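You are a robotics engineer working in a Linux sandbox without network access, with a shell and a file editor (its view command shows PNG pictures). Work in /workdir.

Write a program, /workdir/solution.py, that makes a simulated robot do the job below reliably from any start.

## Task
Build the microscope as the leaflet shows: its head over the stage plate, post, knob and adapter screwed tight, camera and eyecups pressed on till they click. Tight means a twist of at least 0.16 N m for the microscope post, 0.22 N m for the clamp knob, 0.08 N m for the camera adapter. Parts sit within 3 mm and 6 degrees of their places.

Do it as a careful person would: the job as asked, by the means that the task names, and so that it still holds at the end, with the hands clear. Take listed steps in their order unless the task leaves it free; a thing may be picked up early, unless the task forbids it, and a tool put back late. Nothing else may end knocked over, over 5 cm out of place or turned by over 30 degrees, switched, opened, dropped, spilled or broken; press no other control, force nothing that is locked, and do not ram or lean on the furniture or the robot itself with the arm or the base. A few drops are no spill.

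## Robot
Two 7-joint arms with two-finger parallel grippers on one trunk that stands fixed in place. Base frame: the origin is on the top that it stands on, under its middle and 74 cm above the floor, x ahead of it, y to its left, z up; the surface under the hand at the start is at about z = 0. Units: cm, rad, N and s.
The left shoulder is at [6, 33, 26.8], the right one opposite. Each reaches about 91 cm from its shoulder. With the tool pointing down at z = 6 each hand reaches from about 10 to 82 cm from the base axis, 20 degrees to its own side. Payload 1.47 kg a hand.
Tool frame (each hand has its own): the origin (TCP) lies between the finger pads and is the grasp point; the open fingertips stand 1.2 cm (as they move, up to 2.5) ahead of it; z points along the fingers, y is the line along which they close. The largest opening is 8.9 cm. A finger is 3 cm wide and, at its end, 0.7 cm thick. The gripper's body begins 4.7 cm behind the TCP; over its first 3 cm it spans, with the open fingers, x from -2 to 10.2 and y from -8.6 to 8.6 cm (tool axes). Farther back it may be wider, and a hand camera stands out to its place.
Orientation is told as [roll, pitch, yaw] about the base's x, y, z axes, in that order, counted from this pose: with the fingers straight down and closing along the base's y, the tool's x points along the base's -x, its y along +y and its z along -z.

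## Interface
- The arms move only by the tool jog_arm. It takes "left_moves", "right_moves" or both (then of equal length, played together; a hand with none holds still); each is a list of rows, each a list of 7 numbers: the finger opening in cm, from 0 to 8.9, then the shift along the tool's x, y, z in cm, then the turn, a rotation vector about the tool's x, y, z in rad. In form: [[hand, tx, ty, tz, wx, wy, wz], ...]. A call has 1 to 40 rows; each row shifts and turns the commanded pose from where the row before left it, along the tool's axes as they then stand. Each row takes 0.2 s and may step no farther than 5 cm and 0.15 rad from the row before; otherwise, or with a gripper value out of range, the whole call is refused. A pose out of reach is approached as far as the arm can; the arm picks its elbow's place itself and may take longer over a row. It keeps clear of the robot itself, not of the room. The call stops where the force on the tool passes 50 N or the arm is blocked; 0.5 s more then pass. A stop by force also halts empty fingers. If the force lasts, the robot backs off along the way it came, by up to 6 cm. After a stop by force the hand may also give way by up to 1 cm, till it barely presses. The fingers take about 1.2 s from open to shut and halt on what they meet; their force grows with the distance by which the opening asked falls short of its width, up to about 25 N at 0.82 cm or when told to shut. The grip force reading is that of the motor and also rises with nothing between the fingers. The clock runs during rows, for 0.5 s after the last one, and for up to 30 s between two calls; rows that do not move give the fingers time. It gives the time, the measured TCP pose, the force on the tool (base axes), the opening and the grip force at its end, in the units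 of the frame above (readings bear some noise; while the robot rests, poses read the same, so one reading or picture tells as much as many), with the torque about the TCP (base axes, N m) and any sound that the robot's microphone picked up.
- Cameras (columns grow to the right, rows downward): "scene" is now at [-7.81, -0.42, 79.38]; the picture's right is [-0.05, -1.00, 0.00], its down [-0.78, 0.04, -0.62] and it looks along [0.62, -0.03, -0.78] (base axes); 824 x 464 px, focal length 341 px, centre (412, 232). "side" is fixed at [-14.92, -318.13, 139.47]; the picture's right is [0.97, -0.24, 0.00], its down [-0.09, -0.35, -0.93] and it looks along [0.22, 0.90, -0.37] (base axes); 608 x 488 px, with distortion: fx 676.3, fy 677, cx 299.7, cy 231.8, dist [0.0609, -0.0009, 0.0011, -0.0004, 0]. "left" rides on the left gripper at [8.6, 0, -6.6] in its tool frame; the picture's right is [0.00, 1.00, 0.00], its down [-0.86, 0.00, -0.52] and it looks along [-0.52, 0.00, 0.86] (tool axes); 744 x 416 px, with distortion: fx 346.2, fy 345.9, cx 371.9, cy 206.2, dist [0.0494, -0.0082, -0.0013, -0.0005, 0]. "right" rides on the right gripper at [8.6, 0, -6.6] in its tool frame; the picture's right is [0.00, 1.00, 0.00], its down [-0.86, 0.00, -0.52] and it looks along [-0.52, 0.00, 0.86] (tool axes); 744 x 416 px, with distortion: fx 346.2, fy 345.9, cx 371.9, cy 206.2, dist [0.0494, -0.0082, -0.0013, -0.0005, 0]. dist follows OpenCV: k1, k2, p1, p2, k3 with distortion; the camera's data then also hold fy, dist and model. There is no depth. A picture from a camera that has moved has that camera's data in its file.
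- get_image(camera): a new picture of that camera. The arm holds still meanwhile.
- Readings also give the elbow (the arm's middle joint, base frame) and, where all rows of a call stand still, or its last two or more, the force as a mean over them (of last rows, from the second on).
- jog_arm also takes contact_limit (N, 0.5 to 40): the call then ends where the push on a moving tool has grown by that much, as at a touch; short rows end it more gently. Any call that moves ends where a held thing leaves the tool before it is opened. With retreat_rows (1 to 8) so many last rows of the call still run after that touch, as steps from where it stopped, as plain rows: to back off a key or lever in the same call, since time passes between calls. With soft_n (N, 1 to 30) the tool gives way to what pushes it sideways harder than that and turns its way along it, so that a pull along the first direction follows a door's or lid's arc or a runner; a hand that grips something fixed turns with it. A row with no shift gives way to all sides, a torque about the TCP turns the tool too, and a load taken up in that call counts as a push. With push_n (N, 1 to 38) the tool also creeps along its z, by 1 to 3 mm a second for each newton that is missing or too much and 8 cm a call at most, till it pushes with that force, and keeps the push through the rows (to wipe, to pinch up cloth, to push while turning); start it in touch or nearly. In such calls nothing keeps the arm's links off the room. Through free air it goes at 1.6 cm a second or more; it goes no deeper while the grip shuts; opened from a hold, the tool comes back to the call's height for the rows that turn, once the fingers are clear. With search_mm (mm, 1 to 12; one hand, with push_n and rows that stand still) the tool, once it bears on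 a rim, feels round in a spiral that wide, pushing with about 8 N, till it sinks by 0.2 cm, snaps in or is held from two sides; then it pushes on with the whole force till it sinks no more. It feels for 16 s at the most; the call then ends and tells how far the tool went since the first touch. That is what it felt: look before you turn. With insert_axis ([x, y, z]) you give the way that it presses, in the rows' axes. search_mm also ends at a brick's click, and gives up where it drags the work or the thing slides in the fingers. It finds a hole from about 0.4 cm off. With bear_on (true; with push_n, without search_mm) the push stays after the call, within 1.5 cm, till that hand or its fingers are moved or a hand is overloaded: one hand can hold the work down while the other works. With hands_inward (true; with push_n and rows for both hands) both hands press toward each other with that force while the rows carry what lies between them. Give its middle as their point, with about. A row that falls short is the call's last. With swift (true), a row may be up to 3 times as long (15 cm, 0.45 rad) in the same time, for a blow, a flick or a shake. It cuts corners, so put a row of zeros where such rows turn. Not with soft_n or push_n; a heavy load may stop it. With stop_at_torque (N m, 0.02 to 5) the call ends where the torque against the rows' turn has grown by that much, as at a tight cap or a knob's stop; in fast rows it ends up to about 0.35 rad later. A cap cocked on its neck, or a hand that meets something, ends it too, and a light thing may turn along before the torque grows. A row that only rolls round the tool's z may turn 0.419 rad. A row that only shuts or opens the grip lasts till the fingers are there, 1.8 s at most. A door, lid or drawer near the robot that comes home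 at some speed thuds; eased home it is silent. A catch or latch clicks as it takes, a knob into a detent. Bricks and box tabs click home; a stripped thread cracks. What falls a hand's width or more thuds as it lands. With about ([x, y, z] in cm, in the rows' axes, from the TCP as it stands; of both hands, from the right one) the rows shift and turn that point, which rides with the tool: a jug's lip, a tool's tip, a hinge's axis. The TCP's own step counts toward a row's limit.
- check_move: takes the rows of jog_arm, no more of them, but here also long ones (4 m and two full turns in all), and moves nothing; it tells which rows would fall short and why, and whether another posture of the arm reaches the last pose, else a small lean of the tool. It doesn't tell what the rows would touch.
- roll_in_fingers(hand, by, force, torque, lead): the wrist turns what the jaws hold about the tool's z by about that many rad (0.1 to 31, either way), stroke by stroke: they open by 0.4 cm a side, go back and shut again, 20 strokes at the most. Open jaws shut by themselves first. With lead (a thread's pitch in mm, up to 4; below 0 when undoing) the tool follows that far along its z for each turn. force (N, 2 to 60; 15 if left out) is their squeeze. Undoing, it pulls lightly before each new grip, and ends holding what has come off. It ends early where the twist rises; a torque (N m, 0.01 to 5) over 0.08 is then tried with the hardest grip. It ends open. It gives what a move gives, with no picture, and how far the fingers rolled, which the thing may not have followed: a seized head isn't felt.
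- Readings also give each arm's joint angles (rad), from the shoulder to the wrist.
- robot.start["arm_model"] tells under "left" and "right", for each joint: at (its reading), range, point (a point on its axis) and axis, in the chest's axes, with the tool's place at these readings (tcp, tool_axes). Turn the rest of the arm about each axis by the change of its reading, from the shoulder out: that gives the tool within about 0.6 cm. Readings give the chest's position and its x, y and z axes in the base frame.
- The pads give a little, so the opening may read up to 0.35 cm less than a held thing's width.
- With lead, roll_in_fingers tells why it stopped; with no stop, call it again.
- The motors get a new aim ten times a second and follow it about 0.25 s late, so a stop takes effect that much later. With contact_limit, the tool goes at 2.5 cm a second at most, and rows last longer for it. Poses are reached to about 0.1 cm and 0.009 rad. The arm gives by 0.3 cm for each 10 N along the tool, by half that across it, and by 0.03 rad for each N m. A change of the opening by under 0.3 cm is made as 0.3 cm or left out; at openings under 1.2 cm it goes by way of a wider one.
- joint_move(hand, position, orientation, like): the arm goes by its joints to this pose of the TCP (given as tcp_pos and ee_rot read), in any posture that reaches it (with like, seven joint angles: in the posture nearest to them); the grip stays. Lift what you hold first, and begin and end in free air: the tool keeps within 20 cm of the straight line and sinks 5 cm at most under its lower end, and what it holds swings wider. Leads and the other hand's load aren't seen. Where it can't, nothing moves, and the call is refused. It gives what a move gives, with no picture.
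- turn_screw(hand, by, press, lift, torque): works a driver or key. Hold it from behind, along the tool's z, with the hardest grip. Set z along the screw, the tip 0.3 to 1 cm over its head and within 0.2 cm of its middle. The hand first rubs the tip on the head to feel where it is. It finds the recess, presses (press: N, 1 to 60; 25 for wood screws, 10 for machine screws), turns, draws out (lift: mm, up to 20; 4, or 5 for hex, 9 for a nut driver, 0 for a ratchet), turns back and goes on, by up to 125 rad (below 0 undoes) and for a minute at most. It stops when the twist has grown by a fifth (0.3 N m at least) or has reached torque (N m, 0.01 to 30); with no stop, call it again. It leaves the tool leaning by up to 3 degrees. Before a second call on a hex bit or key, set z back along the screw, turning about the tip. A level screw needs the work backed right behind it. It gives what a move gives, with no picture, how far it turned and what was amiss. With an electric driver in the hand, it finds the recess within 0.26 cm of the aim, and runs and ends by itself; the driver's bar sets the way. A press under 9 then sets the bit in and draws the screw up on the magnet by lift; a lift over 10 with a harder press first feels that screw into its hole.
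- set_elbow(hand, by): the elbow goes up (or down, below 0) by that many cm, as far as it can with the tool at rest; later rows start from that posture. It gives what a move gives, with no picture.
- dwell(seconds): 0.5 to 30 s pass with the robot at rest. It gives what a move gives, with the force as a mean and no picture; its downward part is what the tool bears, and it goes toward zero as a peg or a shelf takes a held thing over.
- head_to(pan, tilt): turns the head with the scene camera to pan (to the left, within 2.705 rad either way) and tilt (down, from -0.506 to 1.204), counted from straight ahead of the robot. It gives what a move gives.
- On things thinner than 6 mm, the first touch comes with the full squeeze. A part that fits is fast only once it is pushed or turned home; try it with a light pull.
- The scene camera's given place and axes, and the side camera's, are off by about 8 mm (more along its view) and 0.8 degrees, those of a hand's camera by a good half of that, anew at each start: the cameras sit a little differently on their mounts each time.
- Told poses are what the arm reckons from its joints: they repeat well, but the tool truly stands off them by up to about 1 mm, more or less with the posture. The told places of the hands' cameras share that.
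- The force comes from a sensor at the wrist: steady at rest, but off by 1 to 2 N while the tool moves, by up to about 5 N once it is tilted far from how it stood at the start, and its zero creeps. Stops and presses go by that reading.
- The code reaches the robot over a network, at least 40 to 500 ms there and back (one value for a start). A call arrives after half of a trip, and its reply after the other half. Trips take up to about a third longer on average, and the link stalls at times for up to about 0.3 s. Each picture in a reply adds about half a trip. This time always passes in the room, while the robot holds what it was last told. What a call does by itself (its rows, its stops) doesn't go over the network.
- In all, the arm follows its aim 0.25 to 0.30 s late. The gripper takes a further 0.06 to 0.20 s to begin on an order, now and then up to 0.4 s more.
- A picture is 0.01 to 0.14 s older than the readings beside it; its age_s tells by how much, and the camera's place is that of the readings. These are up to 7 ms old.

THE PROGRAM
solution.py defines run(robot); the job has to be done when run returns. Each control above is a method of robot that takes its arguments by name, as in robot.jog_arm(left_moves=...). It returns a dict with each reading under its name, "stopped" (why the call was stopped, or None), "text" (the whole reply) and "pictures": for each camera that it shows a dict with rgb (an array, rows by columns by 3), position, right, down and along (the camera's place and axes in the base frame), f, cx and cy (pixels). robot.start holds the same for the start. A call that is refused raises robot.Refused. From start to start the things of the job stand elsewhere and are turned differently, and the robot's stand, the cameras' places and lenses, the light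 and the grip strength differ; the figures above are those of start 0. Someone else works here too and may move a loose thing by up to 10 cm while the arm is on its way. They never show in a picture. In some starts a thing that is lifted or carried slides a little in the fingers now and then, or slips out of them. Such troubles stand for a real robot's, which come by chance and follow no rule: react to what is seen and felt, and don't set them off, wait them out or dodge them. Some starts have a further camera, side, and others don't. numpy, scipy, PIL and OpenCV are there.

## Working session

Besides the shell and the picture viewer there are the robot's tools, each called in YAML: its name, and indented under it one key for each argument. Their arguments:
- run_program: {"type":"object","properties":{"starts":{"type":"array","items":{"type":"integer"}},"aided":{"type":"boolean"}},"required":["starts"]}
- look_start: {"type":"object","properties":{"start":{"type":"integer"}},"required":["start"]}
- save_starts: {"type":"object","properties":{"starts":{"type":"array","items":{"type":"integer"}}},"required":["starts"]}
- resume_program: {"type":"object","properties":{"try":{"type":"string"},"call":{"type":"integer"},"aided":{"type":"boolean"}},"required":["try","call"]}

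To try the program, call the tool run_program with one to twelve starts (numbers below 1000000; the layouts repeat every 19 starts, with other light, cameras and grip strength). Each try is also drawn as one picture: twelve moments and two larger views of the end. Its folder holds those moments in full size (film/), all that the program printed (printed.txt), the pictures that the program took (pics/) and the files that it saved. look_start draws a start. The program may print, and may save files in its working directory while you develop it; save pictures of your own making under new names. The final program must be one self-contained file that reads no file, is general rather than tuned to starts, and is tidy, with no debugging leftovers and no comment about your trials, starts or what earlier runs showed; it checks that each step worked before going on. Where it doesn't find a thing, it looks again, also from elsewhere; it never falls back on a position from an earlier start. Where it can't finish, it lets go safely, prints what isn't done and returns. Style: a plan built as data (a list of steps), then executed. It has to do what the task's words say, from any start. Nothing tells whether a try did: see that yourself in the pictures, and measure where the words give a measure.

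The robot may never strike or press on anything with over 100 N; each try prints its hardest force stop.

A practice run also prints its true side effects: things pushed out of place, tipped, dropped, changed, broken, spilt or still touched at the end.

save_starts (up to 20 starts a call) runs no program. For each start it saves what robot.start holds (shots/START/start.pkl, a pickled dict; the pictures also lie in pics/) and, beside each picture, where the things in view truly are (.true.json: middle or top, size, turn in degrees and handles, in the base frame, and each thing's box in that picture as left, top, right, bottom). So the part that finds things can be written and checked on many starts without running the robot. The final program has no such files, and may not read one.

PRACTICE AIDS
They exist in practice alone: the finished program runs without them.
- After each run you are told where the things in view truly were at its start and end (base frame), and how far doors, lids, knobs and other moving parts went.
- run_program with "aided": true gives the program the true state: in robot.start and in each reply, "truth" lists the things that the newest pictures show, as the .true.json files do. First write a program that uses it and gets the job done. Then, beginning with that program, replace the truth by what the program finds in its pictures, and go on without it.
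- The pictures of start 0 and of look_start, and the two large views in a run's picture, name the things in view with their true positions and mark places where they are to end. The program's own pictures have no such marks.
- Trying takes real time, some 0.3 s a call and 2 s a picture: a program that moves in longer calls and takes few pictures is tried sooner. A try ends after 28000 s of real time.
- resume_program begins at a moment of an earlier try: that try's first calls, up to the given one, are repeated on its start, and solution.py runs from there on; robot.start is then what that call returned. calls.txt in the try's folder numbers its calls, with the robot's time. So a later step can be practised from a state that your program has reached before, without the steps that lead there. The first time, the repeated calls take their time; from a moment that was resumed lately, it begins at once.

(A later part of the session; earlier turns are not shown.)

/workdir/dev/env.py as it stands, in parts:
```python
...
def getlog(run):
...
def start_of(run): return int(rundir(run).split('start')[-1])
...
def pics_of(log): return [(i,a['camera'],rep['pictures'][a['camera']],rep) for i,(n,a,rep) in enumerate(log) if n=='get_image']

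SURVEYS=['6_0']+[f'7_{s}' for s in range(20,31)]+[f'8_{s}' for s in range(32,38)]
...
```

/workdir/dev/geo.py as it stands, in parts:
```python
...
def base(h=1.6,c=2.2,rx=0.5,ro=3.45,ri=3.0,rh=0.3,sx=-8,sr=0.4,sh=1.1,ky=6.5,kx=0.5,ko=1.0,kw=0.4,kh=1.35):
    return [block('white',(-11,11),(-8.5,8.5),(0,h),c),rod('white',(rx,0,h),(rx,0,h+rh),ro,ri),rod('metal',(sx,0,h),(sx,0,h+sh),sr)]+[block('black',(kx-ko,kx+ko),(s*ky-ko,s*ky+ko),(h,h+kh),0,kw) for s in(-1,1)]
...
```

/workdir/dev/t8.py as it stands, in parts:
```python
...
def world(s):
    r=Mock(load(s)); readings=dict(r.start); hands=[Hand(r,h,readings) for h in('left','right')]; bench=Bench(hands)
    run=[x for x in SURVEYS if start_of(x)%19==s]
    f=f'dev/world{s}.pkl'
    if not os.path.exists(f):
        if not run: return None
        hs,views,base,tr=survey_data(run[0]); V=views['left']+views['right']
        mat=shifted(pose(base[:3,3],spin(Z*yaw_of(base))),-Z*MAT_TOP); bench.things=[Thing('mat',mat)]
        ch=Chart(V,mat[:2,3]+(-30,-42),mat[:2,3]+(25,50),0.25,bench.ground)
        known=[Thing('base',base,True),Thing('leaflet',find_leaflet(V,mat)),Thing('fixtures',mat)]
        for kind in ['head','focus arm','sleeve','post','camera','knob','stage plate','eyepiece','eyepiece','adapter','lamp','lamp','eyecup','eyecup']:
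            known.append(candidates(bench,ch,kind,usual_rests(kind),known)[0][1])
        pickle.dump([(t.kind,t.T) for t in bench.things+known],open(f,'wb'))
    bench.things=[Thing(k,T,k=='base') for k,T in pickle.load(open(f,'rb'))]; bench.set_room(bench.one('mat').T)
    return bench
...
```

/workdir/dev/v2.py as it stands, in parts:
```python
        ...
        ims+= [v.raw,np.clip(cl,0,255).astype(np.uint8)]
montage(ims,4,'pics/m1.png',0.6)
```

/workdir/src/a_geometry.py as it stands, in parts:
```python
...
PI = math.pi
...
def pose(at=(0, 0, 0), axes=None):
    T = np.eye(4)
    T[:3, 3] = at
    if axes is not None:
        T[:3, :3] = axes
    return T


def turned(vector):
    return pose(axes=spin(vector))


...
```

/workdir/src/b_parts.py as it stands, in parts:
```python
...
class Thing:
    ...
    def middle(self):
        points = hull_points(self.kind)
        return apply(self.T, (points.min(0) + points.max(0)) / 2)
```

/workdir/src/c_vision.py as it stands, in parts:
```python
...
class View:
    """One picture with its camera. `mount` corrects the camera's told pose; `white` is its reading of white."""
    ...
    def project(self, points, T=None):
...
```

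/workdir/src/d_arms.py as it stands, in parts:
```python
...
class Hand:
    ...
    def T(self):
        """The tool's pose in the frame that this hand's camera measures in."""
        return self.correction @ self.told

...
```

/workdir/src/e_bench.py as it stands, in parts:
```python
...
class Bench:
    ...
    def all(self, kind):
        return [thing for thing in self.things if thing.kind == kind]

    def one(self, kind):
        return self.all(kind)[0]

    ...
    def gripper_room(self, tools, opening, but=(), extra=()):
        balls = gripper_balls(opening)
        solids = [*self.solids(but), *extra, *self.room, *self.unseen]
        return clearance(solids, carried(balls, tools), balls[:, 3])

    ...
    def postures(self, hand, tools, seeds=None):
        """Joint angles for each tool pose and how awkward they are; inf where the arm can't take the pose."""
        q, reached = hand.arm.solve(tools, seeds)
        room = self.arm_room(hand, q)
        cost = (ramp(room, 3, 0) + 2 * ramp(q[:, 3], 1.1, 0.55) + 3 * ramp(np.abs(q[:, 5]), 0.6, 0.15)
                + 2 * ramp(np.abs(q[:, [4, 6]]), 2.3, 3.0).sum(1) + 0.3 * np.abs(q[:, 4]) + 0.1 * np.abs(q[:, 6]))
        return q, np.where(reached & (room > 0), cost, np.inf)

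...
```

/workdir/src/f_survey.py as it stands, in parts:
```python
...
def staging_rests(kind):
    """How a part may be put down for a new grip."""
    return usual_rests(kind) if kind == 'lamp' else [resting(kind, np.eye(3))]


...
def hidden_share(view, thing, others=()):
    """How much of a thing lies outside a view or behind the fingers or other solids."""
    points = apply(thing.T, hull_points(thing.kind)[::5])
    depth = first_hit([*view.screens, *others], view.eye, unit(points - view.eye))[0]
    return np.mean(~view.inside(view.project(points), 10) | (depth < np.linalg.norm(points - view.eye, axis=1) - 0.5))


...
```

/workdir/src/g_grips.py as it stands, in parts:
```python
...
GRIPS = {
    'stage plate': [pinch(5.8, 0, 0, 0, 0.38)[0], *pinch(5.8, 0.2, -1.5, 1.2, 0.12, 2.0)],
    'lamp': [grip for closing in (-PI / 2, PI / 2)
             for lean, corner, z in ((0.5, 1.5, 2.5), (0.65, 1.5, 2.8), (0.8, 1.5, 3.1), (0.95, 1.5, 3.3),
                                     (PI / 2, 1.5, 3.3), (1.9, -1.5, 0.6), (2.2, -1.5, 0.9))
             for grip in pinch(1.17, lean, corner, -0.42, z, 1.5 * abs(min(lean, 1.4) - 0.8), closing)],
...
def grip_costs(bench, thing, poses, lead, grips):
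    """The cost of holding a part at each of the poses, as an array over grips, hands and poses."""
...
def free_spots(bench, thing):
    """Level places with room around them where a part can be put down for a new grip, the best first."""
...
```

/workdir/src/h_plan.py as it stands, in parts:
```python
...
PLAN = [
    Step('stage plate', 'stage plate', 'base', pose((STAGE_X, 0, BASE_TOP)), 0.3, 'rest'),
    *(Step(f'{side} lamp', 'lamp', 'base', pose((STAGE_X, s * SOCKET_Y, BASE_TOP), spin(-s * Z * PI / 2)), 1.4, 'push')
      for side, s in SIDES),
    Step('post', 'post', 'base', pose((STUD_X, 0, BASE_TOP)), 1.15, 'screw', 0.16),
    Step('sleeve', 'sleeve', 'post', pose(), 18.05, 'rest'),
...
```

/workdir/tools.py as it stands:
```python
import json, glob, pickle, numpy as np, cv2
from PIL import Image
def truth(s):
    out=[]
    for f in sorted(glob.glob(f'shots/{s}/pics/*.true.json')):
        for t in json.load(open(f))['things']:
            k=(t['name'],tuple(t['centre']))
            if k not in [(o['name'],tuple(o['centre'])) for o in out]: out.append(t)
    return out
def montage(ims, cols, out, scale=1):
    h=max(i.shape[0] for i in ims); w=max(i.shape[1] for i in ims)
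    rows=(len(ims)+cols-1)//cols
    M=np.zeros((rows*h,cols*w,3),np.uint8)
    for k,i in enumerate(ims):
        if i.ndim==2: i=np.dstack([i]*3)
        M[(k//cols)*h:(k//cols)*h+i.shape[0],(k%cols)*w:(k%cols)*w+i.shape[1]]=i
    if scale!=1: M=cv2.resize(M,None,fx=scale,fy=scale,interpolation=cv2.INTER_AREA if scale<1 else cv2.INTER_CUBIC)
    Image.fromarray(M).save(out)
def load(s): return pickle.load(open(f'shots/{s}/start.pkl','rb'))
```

View /workdir/start0/pics/000_scene.png

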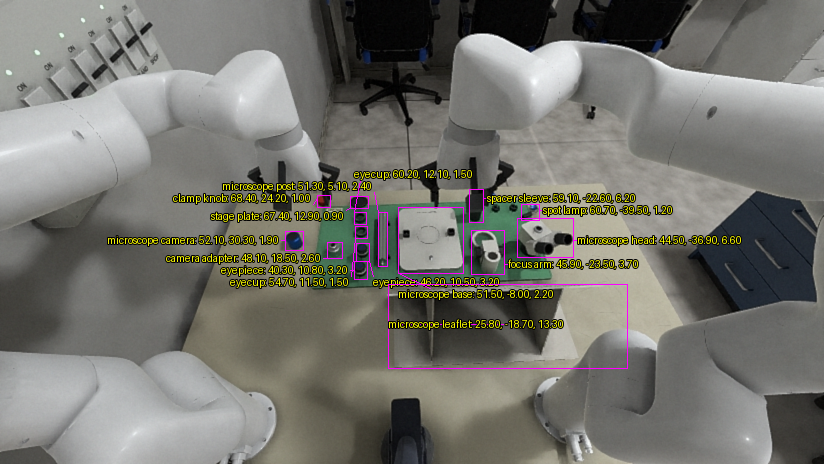

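```bash
cd /workdir && ls pics runs runs/009_start23 runs/009_start23/pics; python3 - <<'E'
from tools import *
for s in range(19):
    tr=truth(s); b=[t for t in tr if 'base' in t['name']][0]['centre']
    print(s,b,[(t['centre'],t.get('size'),t.get('turn')) for t in tr if 'lamp' in t['name']])
print(truth(0)[0])
E
```

```text
pics:
m1.png
m2.png
m3.png

runs:
002_start0
003_start0
004_start0
005_start0
006_start0
007_start20
007_start21
007_start22
007_start23
007_start24
007_start25
007_start26
007_start27
007_start28
007_start29
007_start30
007_start31
008_start32
008_start33
008_start34
008_start35
008_start36
008_start37
009_start23

runs/009_start23:
calls.txt
check.pkl
film
film.png
log.pkl
notes.txt
pics
printed.txt
solution.py

runs/009_start23/pics:
000_left.json
000_left.png
000_right.json
000_right.png
000_scene.json
000_scene.png
000_side.json
000_side.png
006_right.json
006_right.png
009_right.json
009_right.png
011_right.json
011_right.png
013_right.json
013_right.png
016_right.json
016_right.png
018_right.json
018_right.png
022_right.json
022_right.png
028_left.json
028_left.png
030_left.json
030_left.png
033_left.json
033_left.png
035_left.json
035_left.png
038_left.json
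038_left.png
040_left.json
040_left.png
043_left.json
043_left.png
046_left.json
046_left.png
049_left.json
049_left.png
057_left.json
057_left.png
064_left.json
064_left.png
067_left.json
067_left.png
0 [51.5, -8.0, 2.2] [([68.2, -27.0, 0.9], [3.8, 1.8, 7.6], None), ([60.7, -39.5, 1.2], [3.8, 1.8, 7.6], None), ([68.4, 24.2, 1.0], [3.6, 3.6, 1.9], None)]
1 [51.5, 12.0, 2.2] [([70.0, -15.4, 0.8], [3.8, 1.8, 7.6], None), ([56.5, -11.7, 1.5], [3.8, 1.8, 7.6], None), ([50.2, 52.4, 1.0], [3.6, 3.6, 1.9], None)]
2 [51.5, 2.0, 2.2] [([68.2, -22.1, 0.8], [3.8, 1.8, 7.6], None), ([66.4, -12.6, 1.4], [3.8, 1.8, 7.6], None), ([42.2, 37.4, 1.0], [3.6, 3.6, 1.9], None)]
3 [51.5, 2.0, 2.2] [([54.2, -29.8, 1.6], [3.8, 1.8, 7.6], None), ([70.1, -20.8, 0.8], [3.8, 1.8, 7.6], None), ([70.4, 19.9, 1.0], [3.6, 3.6, 1.9], None)]
4 [51.5, 2.0, 2.2] [([56.4, -23.5, 1.5], [3.8, 1.8, 7.6], None), ([65.9, -3.7, 1.5], [3.8, 1.8, 7.6], None), ([67.1, 22.1, 1.4], [3.6, 3.6, 1.9], None)]
5 [51.5, -8.0, 2.2] [([62.9, -23.4, 1.5], [3.8, 1.8, 7.6], None), ([67.0, -29.8, 1.2], [3.8, 1.8, 7.6], None), ([51.5, 31.1, 1.0], [3.6, 3.6, 1.9], None)]
6 [51.5, 2.0, 2.2] [([65.3, -16.3, 1.5], [3.8, 1.8, 7.6], None), ([66.6, 3.8, 1.3], [3.8, 1.8, 7.6], None), ([65.4, 38.6, 1.0], [3.6, 3.6, 1.9], None)]
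7 [51.5, 2.0, 2.2] [([63.4, -21.3, 1.5], [3.8, 1.8, 7.6], None), ([69.4, -1.5, 0.8], [3.8, 1.8, 7.6], None), ([57.2, 35.0, 1.4], [3.6, 3.6, 1.9], None)]
8 [51.5, -8.0, 2.2] [([59.9, -34.3, 1.5], [3.8, 1.8, 7.6], None), ([70.0, -37.5, 0.8], [3.8, 1.8, 7.6], None), ([44.4, 25.7, 1.3], [3.6, 3.6, 1.9], None)]
9 [46.5, 2.0, 2.2] [([62.3, -3.3, 1.2], [3.8, 1.8, 7.6], None), ([62.2, -24.5, 1.3], [3.8, 1.8, 7.6], None), ([64.9, 7.5, 1.0], [3.6, 3.6, 1.9], None)]
10 [51.5, 2.0, 2.2] [([57.4, -28.9, 1.4], [3.8, 1.8, 7.6], None), ([67.3, -30.4, 1.2], [3.8, 1.8, 7.6], None), ([68.3, 11.0, 1.0], [3.6, 3.6, 1.9], None)]
11 [51.5, 2.0, 2.2] [([66.2, -12.0, 1.3], [3.8, 1.8, 7.6], None), ([67.5, -16.1, 1.4], [3.8, 1.8, 7.6], None), ([61.3, 34.7, 1.5], [3.6, 3.6, 1.9], None)]
12 [51.5, -3.0, 2.2] [([53.1, -29.0, 1.5], [3.8, 1.8, 7.6], None), ([67.5, -32.6, 1.4], [3.8, 1.8, 7.6], None), ([55.2, 23.5, 1.7], [3.6, 3.6, 1.9], None)]
13 [51.5, -8.0, 2.2] [([57.6, -34.5, 1.5], [3.8, 1.8, 7.6], None), ([67.6, -6.9, 0.8], [3.8, 1.8, 7.6], None), ([50.8, 28.7, 1.0], [3.6, 3.6, 1.9], None)]
14 [51.5, 2.0, 2.2] [([37.4, -26.2, 1.5], [3.8, 1.8, 7.6], None), ([71.2, 7.8, 0.9], [3.8, 1.8, 7.6], None), ([68.3, 20.3, 1.0], [3.6, 3.6, 1.9], None)]
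15 [46.5, 2.0, 2.2] [([65.4, -6.8, 0.8], [3.8, 1.8, 7.6], None), ([28.3, -25.5, 0.8], [3.8, 1.8, 7.6], None), ([38.7, 36.7, 1.0], [3.6, 3.6, 1.9], None)]
16 [51.5, 2.0, 2.2] [([70.5, -6.2, 0.8], [3.8, 1.8, 7.6], None), ([66.1, 9.0, 1.5], [3.8, 1.8, 7.6], None), ([60.3, 40.2, 1.0], [3.6, 3.6, 1.9], None)]
17 [51.5, -8.0, 2.2] [([69.4, -26.7, 1.1], [3.8, 1.8, 7.6], None), ([59.1, -31.8, 1.5], [3.8, 1.8, 7.6], None), ([69.9, -7.6, 1.0], [3.6, 3.6, 1.9], None)]
18 [51.5, -8.0, 2.2] [([71.1, -17.8, 0.8], [3.8, 1.8, 7.6], None), ([69.7, -2.1, 0.8], [3.8, 1.8, 7.6], None), ([60.4, 19.1, 1.7], [3.6, 3.6, 1.9], None)]
{'name': 'stage plate', 'centre': [67.4, 12.9, 0.9], 'size': [5.8, 5.8, 0.8], 'yaw': -157.0, 'tilt': 10, 'foot_top_z': [-0.2, 1.9], 'box': [301, 273, 345, 304]}
```

```bash
cd /workdir && cat > dev/v4.py <<'E'
from env import *
from t8 import world
ims=[]
for run in SURVEYS:
    s=start_of(run)%19
    if not os.path.exists(f'dev/world{s}.pkl'): continue
    b=world(s); log=getlog(run); V=[View(p) for i,c,p,rep in pics_of(log)[:14]]
    for th in b.all('lamp'):
        v=min(V,key=lambda v:np.linalg.norm(th.middle()-v.eye)*(1+4*hidden_share(v,th,[])))
        c=v.project(th.middle()); r=int(8*346/np.linalg.norm(th.middle()-v.eye))
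        im=cv2.getRectSubPix(np.ascontiguousarray(v.raw),(2*r,2*r),tuple(map(float,c))); im=cv2.resize((255*(im/255.)**0.7).astype(np.uint8),(230,230),interpolation=cv2.INTER_CUBIC)
        cv2.putText(im,f'{s}',(3,18),0,0.6,(255,0,0),2); ims.append(im)
montage(ims,7,'pics/m1.png')
E
python3 dev/v4.py; ls dev/world*
```

```text
dev/world0.pkl
dev/world1.pkl
dev/world10.pkl
dev/world11.pkl
dev/world13.pkl
dev/world14.pkl
dev/world2.pkl
dev/world3.pkl
dev/world4.pkl
dev/world5.pkl
dev/world6.pkl
dev/world7.pkl
dev/world8.pkl
dev/world9.pkl
```

View /workdir/pics/m1.png

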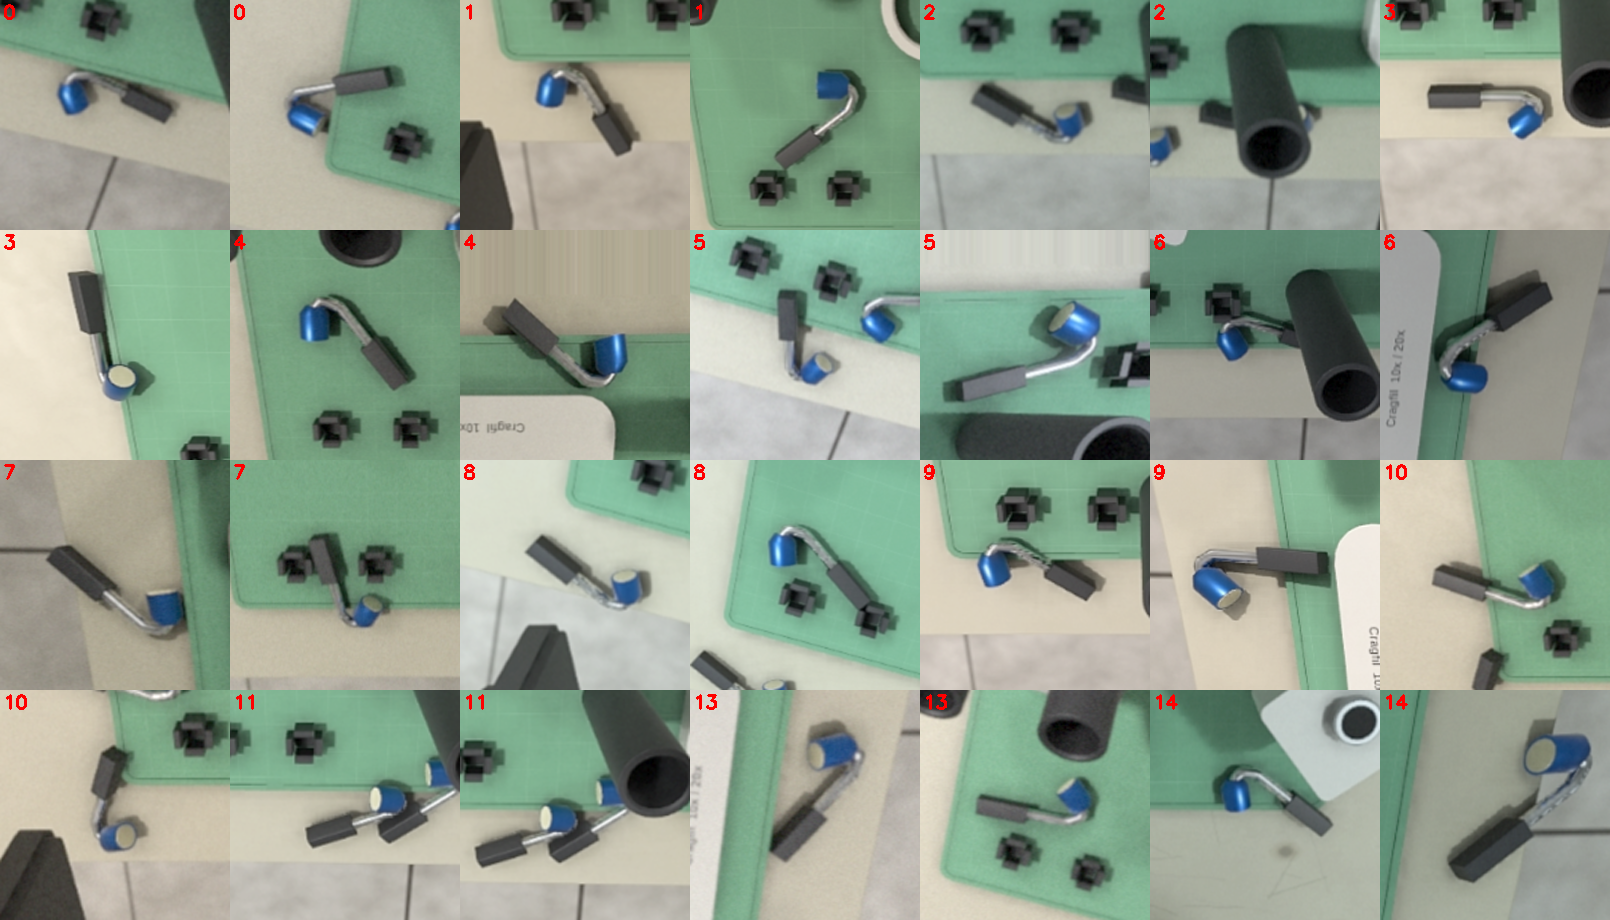

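```bash
cd /workdir && cat > dev/t9.py <<'E'
from env import *
from t8 import world
import time
b=world(4); base=b.one('base').T; grips=GRIPS['lamp']; th=b.all('lamp')[0]
for step in PLAN[1:3]:
    goal=base@step.seat
    C=grip_costs(b,th,[goal],Z*2.9,grips)[...,0]; print(step.name); print(C.T)
for th in b.all('lamp'):
    print(th.T[:3,1]); print(grip_costs(b,th,[th.T],Z*5,grips)[...,0].T)
for spot,_ in zip(free_spots(b,th),range(5)): print(spot)
goal=base@PLAN[1].seat
for g in grips[:14]:
    tool=(goal@g.T)[None]
    print(np.round(tool[0,:3,2],2),np.round(tool[0,:3,0],2),b.gripper_room(tool,g.width,[th]),b.gripper_room(tool,g.width+1.4,[th]),[b.postures(h,tool)[1] for h in b.hands])
E
python3 dev/t9.py
```

```text
left lamp
[[3.59 3.57 3.14 3.02 2.87 2.33  inf  inf  inf  inf  inf  inf  inf  inf 2.73 1.08  inf  inf  inf  inf  inf  inf  inf  inf  inf  inf  inf  inf]
 [1.87 1.87 1.64 1.57 1.21 1.09  inf  inf  inf  inf  inf  inf  inf  inf  inf  inf  inf  inf  inf  inf  inf  inf  inf  inf  inf  inf  inf  inf]]
right lamp
[[ inf  inf  inf  inf  inf  inf  inf  inf  inf  inf  inf  inf  inf  inf 2.33 2.33 2.04 1.96 1.52 1.38 3.05 2.78  inf  inf  inf  inf  inf  inf]
 [3.17 1.73  inf  inf  inf  inf  inf  inf  inf  inf  inf  inf  inf  inf 3.16 3.15 2.75 2.64 2.35 1.97 3.42 2.83  inf  inf  inf  inf  inf  inf]]
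[0.04 0.03 1.  ]
[[ inf  inf  inf  inf  inf  inf  inf  inf  inf  inf  inf  inf  inf  inf  inf  inf  inf  inf  inf  inf  inf  inf  inf  inf  inf  inf  inf  inf]
 [ inf  inf  inf  inf  inf  inf  inf  inf  inf  inf  inf  inf  inf  inf  inf  inf  inf  inf  inf  inf  inf  inf  inf 1.73  inf  inf  inf  inf]]
[-0.01  0.11  0.99]
[[ inf  inf  inf  inf  inf  inf  inf  inf  inf  inf  inf  inf  inf  inf  inf  inf  inf  inf  inf  inf  inf 1.75  inf  inf 3.28 3.18  inf  inf]
 [ inf  inf  inf  inf  inf  inf  inf  inf  inf  inf  inf  inf  inf  inf  inf  inf  inf  inf  inf  inf  inf 4.73  inf  inf  inf  inf  inf  inf]]
[ 47.18 -39.95   0.  ]
[ 55.18 -37.98   0.  ]
[ 39.18 -37.92   0.  ]
[ 63.18 -38.01   0.  ]
[41.48 46.07  0.  ]
[ 0.48 -0.   -0.88] [ 0.88 -0.    0.48] [0.34] [0.6] [array([2.96]), array([1.24])]
[ 0.48 -0.   -0.88] [-0.88  0.   -0.48] [0.34] [0.6] [array([2.94]), array([1.24])]
[ 0.61 -0.   -0.8 ] [ 0.8  -0.    0.61] [0.25] [0.64] [array([2.7]), array([1.2])]
[ 0.61 -0.   -0.8 ] [-0.8   0.   -0.61] [0.25] [0.64] [array([2.59]), array([1.13])]
[ 0.72 -0.   -0.7 ] [ 0.7  -0.    0.72] [0.17] [0.55] [array([2.37]), array([0.72])]
[ 0.72 -0.   -0.7 ] [-0.7   0.   -0.72] [0.17] [0.55] [array([1.67]), array([0.59])]
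[ 0.81 -0.   -0.58] [ 0.58 -0.    0.81] [0.07] [0.43] [array([2.35]), array([1.33])]
[ 0.81 -0.   -0.58] [-0.58  0.   -0.81] [0.07] [0.32] [array([0.99]), array([0.88])]
[ 1. -0. -0.] [ 0. -0.  1.] [-2.48] [-2.48] [array([inf]), array([inf])]
[ 1. -0. -0.] [-0.  0. -1.] [-6.98] [-6.98] [array([inf]), array([inf])]
[ 0.95 -0.    0.32] [-0.32  0.    0.95] [-5.97] [-5.97] [array([inf]), array([inf])]
[ 0.95 -0.    0.32] [ 0.32 -0.   -0.95] [-9.63] [-9.63] [array([inf]), array([inf])]
[ 0.81 -0.    0.59] [-0.59  0.    0.81] [-11.04] [-11.04] [array([inf]), array([inf])]
[ 0.81 -0.    0.59] [ 0.59 -0.   -0.81] [-11.04] [-11.04] [array([inf]), array([inf])]
```

```bash
cd /workdir && cat > dev/t9.py <<'E'
from env import *
from t8 import world
import time
b=world(4); base=b.one('base').T; grips=GRIPS['lamp']; th=b.all('lamp')[0]
spot=next(free_spots(b,th))
poses=[pose(spot)@turned(Z*yaw)@rest for rest in staging_rests('lamp') for yaw in np.arange(12)*PI/6]
A=grip_costs(b,th,poses,5*Z,grips)
print(np.round(A.min(1),1))
for g in grips[14:22]:
    for T in poses[:1]+poses[12:13]:
        tool=(T@g.T)[None]
        print(np.round(tool[0,:3,2],2),np.round(tool[0,:3,0],2),b.gripper_room(tool,g.width,[th]),b.gripper_room(tool,g.width+1.4,[th]),[b.postures(h,tool)[1] for h in b.hands])
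print(poses[0],poses[12])
E
python3 dev/t9.py
```

```text
[[inf inf inf inf inf inf inf inf inf inf inf inf inf inf inf inf inf inf inf inf inf inf inf inf]
 [inf inf inf inf 3.6 2.9 2.7 2.8 4.6 inf 3.1 inf inf inf inf inf inf inf inf inf inf inf inf inf]
 [inf inf inf inf inf inf inf inf inf inf inf inf inf inf inf inf inf inf inf inf inf inf inf inf]
 [inf inf 4.4 inf 3.  2.5 2.4 2.6 3.1 inf 3.8 inf inf inf inf inf inf inf inf inf inf inf inf inf]
 [inf inf 3.7 inf 1.8 1.2 1.  0.9 0.8 0.8 inf inf inf inf inf inf inf inf inf inf inf inf inf inf]
 [inf 3.3 5.  inf 2.6 1.9 2.  2.4 3.  inf inf inf inf inf inf inf inf inf inf inf inf inf inf inf]
 [inf inf 4.5 inf 2.9 1.3 1.2 1.  0.9 0.9 1.3 inf inf inf inf inf inf inf inf inf inf inf inf inf]
 [inf 2.5 5.  2.9 3.  1.5 1.8 2.4 3.  inf 3.  inf inf inf inf inf inf inf inf inf inf inf inf inf]
 [2.6 2.6 3.8 4.1 2.8 2.4 2.6 2.8 3.  3.1 3.  2.9 inf inf inf inf inf inf inf inf inf inf inf inf]
 [2.6 2.2 2.  1.9 2.  2.3 inf 3.  4.4 inf 3.4 2.9 inf inf inf inf inf inf inf inf inf inf inf inf]
 [2.1 2.8 3.7 inf 3.  2.2 inf inf 5.  inf 4.3 2.5 inf inf inf inf inf inf inf inf inf inf inf inf]
 [1.7 1.6 1.5 1.5 1.6 1.7 inf inf 5.  inf 4.3 2.4 inf inf inf inf inf inf inf inf inf inf inf inf]
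 [2.7 3.1 inf inf 3.2 inf inf inf 3.5 inf 3.5 2.5 inf inf inf inf inf inf inf inf inf inf inf inf]
 [1.7 1.5 1.5 1.4 1.5 inf inf inf 3.6 inf 2.7 1.8 inf inf inf inf inf inf inf inf inf inf inf inf]
 [inf inf inf inf inf inf inf inf inf inf inf inf inf inf inf inf inf inf inf inf inf inf inf inf]
 [inf inf inf inf inf inf inf inf inf inf inf inf 2.8 2.9 inf inf 2.9 inf inf inf inf inf 3.7 3.1]
 [inf inf inf inf inf inf inf inf inf inf inf inf inf inf inf inf inf inf inf inf inf inf inf inf]
 [inf inf inf inf inf inf inf inf inf inf inf inf 2.5 2.7 inf inf 2.8 inf inf inf 4.3 inf 3.1 2.6]
 [inf inf inf inf inf inf inf inf inf inf inf inf 1.  0.9 0.8 0.8 0.9 2.4 inf inf 3.5 inf 2.  1.2]
 [inf inf inf inf inf inf inf inf inf inf inf inf 2.1 2.5 inf inf 2.6 3.4 inf inf 4.4 inf 2.9 2. ]
 [inf inf inf inf inf inf inf inf inf inf inf inf 1.1 1.  0.9 0.9 1.  1.1 inf inf 4.4 inf 3.  1.3]
 [inf inf inf inf inf inf inf inf inf inf inf inf 1.9 2.5 3.1 inf 2.6 2.  inf inf 4.6 inf 3.2 1.6]
 [inf inf inf inf inf inf inf inf inf inf inf inf 2.8 3.  3.1 3.  2.9 2.7 2.4 2.4 3.6 inf 3.  2.6]
 [inf inf inf inf inf inf inf inf inf inf inf inf inf 3.1 4.6 5.1 3.2 2.7 2.4 2.1 1.9 1.9 2.1 inf]
 [inf inf inf inf inf inf inf inf inf inf inf inf inf 3.7 5.1 5.1 4.1 2.3 2.  2.7 3.6 inf 3.3 inf]
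 [inf inf inf inf inf inf inf inf inf inf inf inf inf inf 5.1 5.5 4.1 2.2 1.7 1.6 1.5 1.5 1.7 2.5]
 [inf inf inf inf inf inf inf inf inf inf inf inf inf inf 5.6 inf 3.3 2.4 2.6 3.  3.6 inf 3.4 inf]
 [inf inf inf inf inf inf inf inf inf inf inf inf inf inf 4.6 inf 2.6 1.8 1.7 1.6 1.5 1.4 1.6 inf]]
[-0.   -0.9   0.44] [-0.    0.44  0.9 ] [-12.86] [-12.86] [array([inf]), array([inf])]
[-0.    0.86 -0.51] [-0.   -0.51 -0.86] [-2.88] [-2.88] [array([inf]), array([0.29])]
[-0.   -0.9   0.44] [ 0.   -0.44 -0.9 ] [-12.86] [-12.86] [array([inf]), array([inf])]
[-0.    0.86 -0.51] [0.   0.51 0.86] [0.38] [0.38] [array([inf]), array([1.72])]
[-0.   -0.82  0.57] [-0.    0.57  0.82] [-13.04] [-13.04] [array([inf]), array([inf])]
[-0.    0.77 -0.64] [-0.   -0.64 -0.77] [-0.94] [-0.94] [array([inf]), array([0.28])]
[-0.   -0.82  0.57] [ 0.   -0.57 -0.82] [-13.04] [-13.04] [array([inf]), array([inf])]
[-0.    0.77 -0.64] [0.   0.64 0.77] [0.4] [0.4] [array([inf]), array([1.56])]
[-0.   -0.72  0.69] [-0.    0.69  0.72] [-12.85] [-12.85] [array([inf]), array([inf])]
[-0.    0.67 -0.74] [-0.   -0.74 -0.67] [0.41] [0.42] [array([inf]), array([0.28])]
[-0.   -0.72  0.69] [ 0.   -0.69 -0.72] [-12.85] [-12.85] [array([inf]), array([inf])]
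[-0.    0.67 -0.74] [0.   0.74 0.67] [0.41] [0.42] [array([inf]), array([1.34])]
[-0.   -0.61  0.79] [-0.    0.79  0.61] [-12.72] [-12.72] [array([inf]), array([inf])]
[-0.    0.55 -0.84] [-0.   -0.84 -0.55] [0.41] [0.42] [array([inf]), array([0.27])]
[-0.   -0.61  0.79] [ 0.   -0.79 -0.61] [-12.72] [-12.72] [array([inf]), array([inf])]
[-0.    0.55 -0.84] [0.   0.84 0.55] [0.41] [0.42] [array([inf]), array([1.06])]
[[  1.     0.     0.    45.92]
 [  0.     0.04   1.   -43.7 ]
 [  0.    -1.     0.04   0.62]
 [  0.     0.     0.     1.  ]] [[  1.     0.     0.    45.92]
 [  0.     0.04  -1.   -36.2 ]
 [  0.     1.     0.04   0.62]
 [  0.     0.     0.     1.  ]]
```

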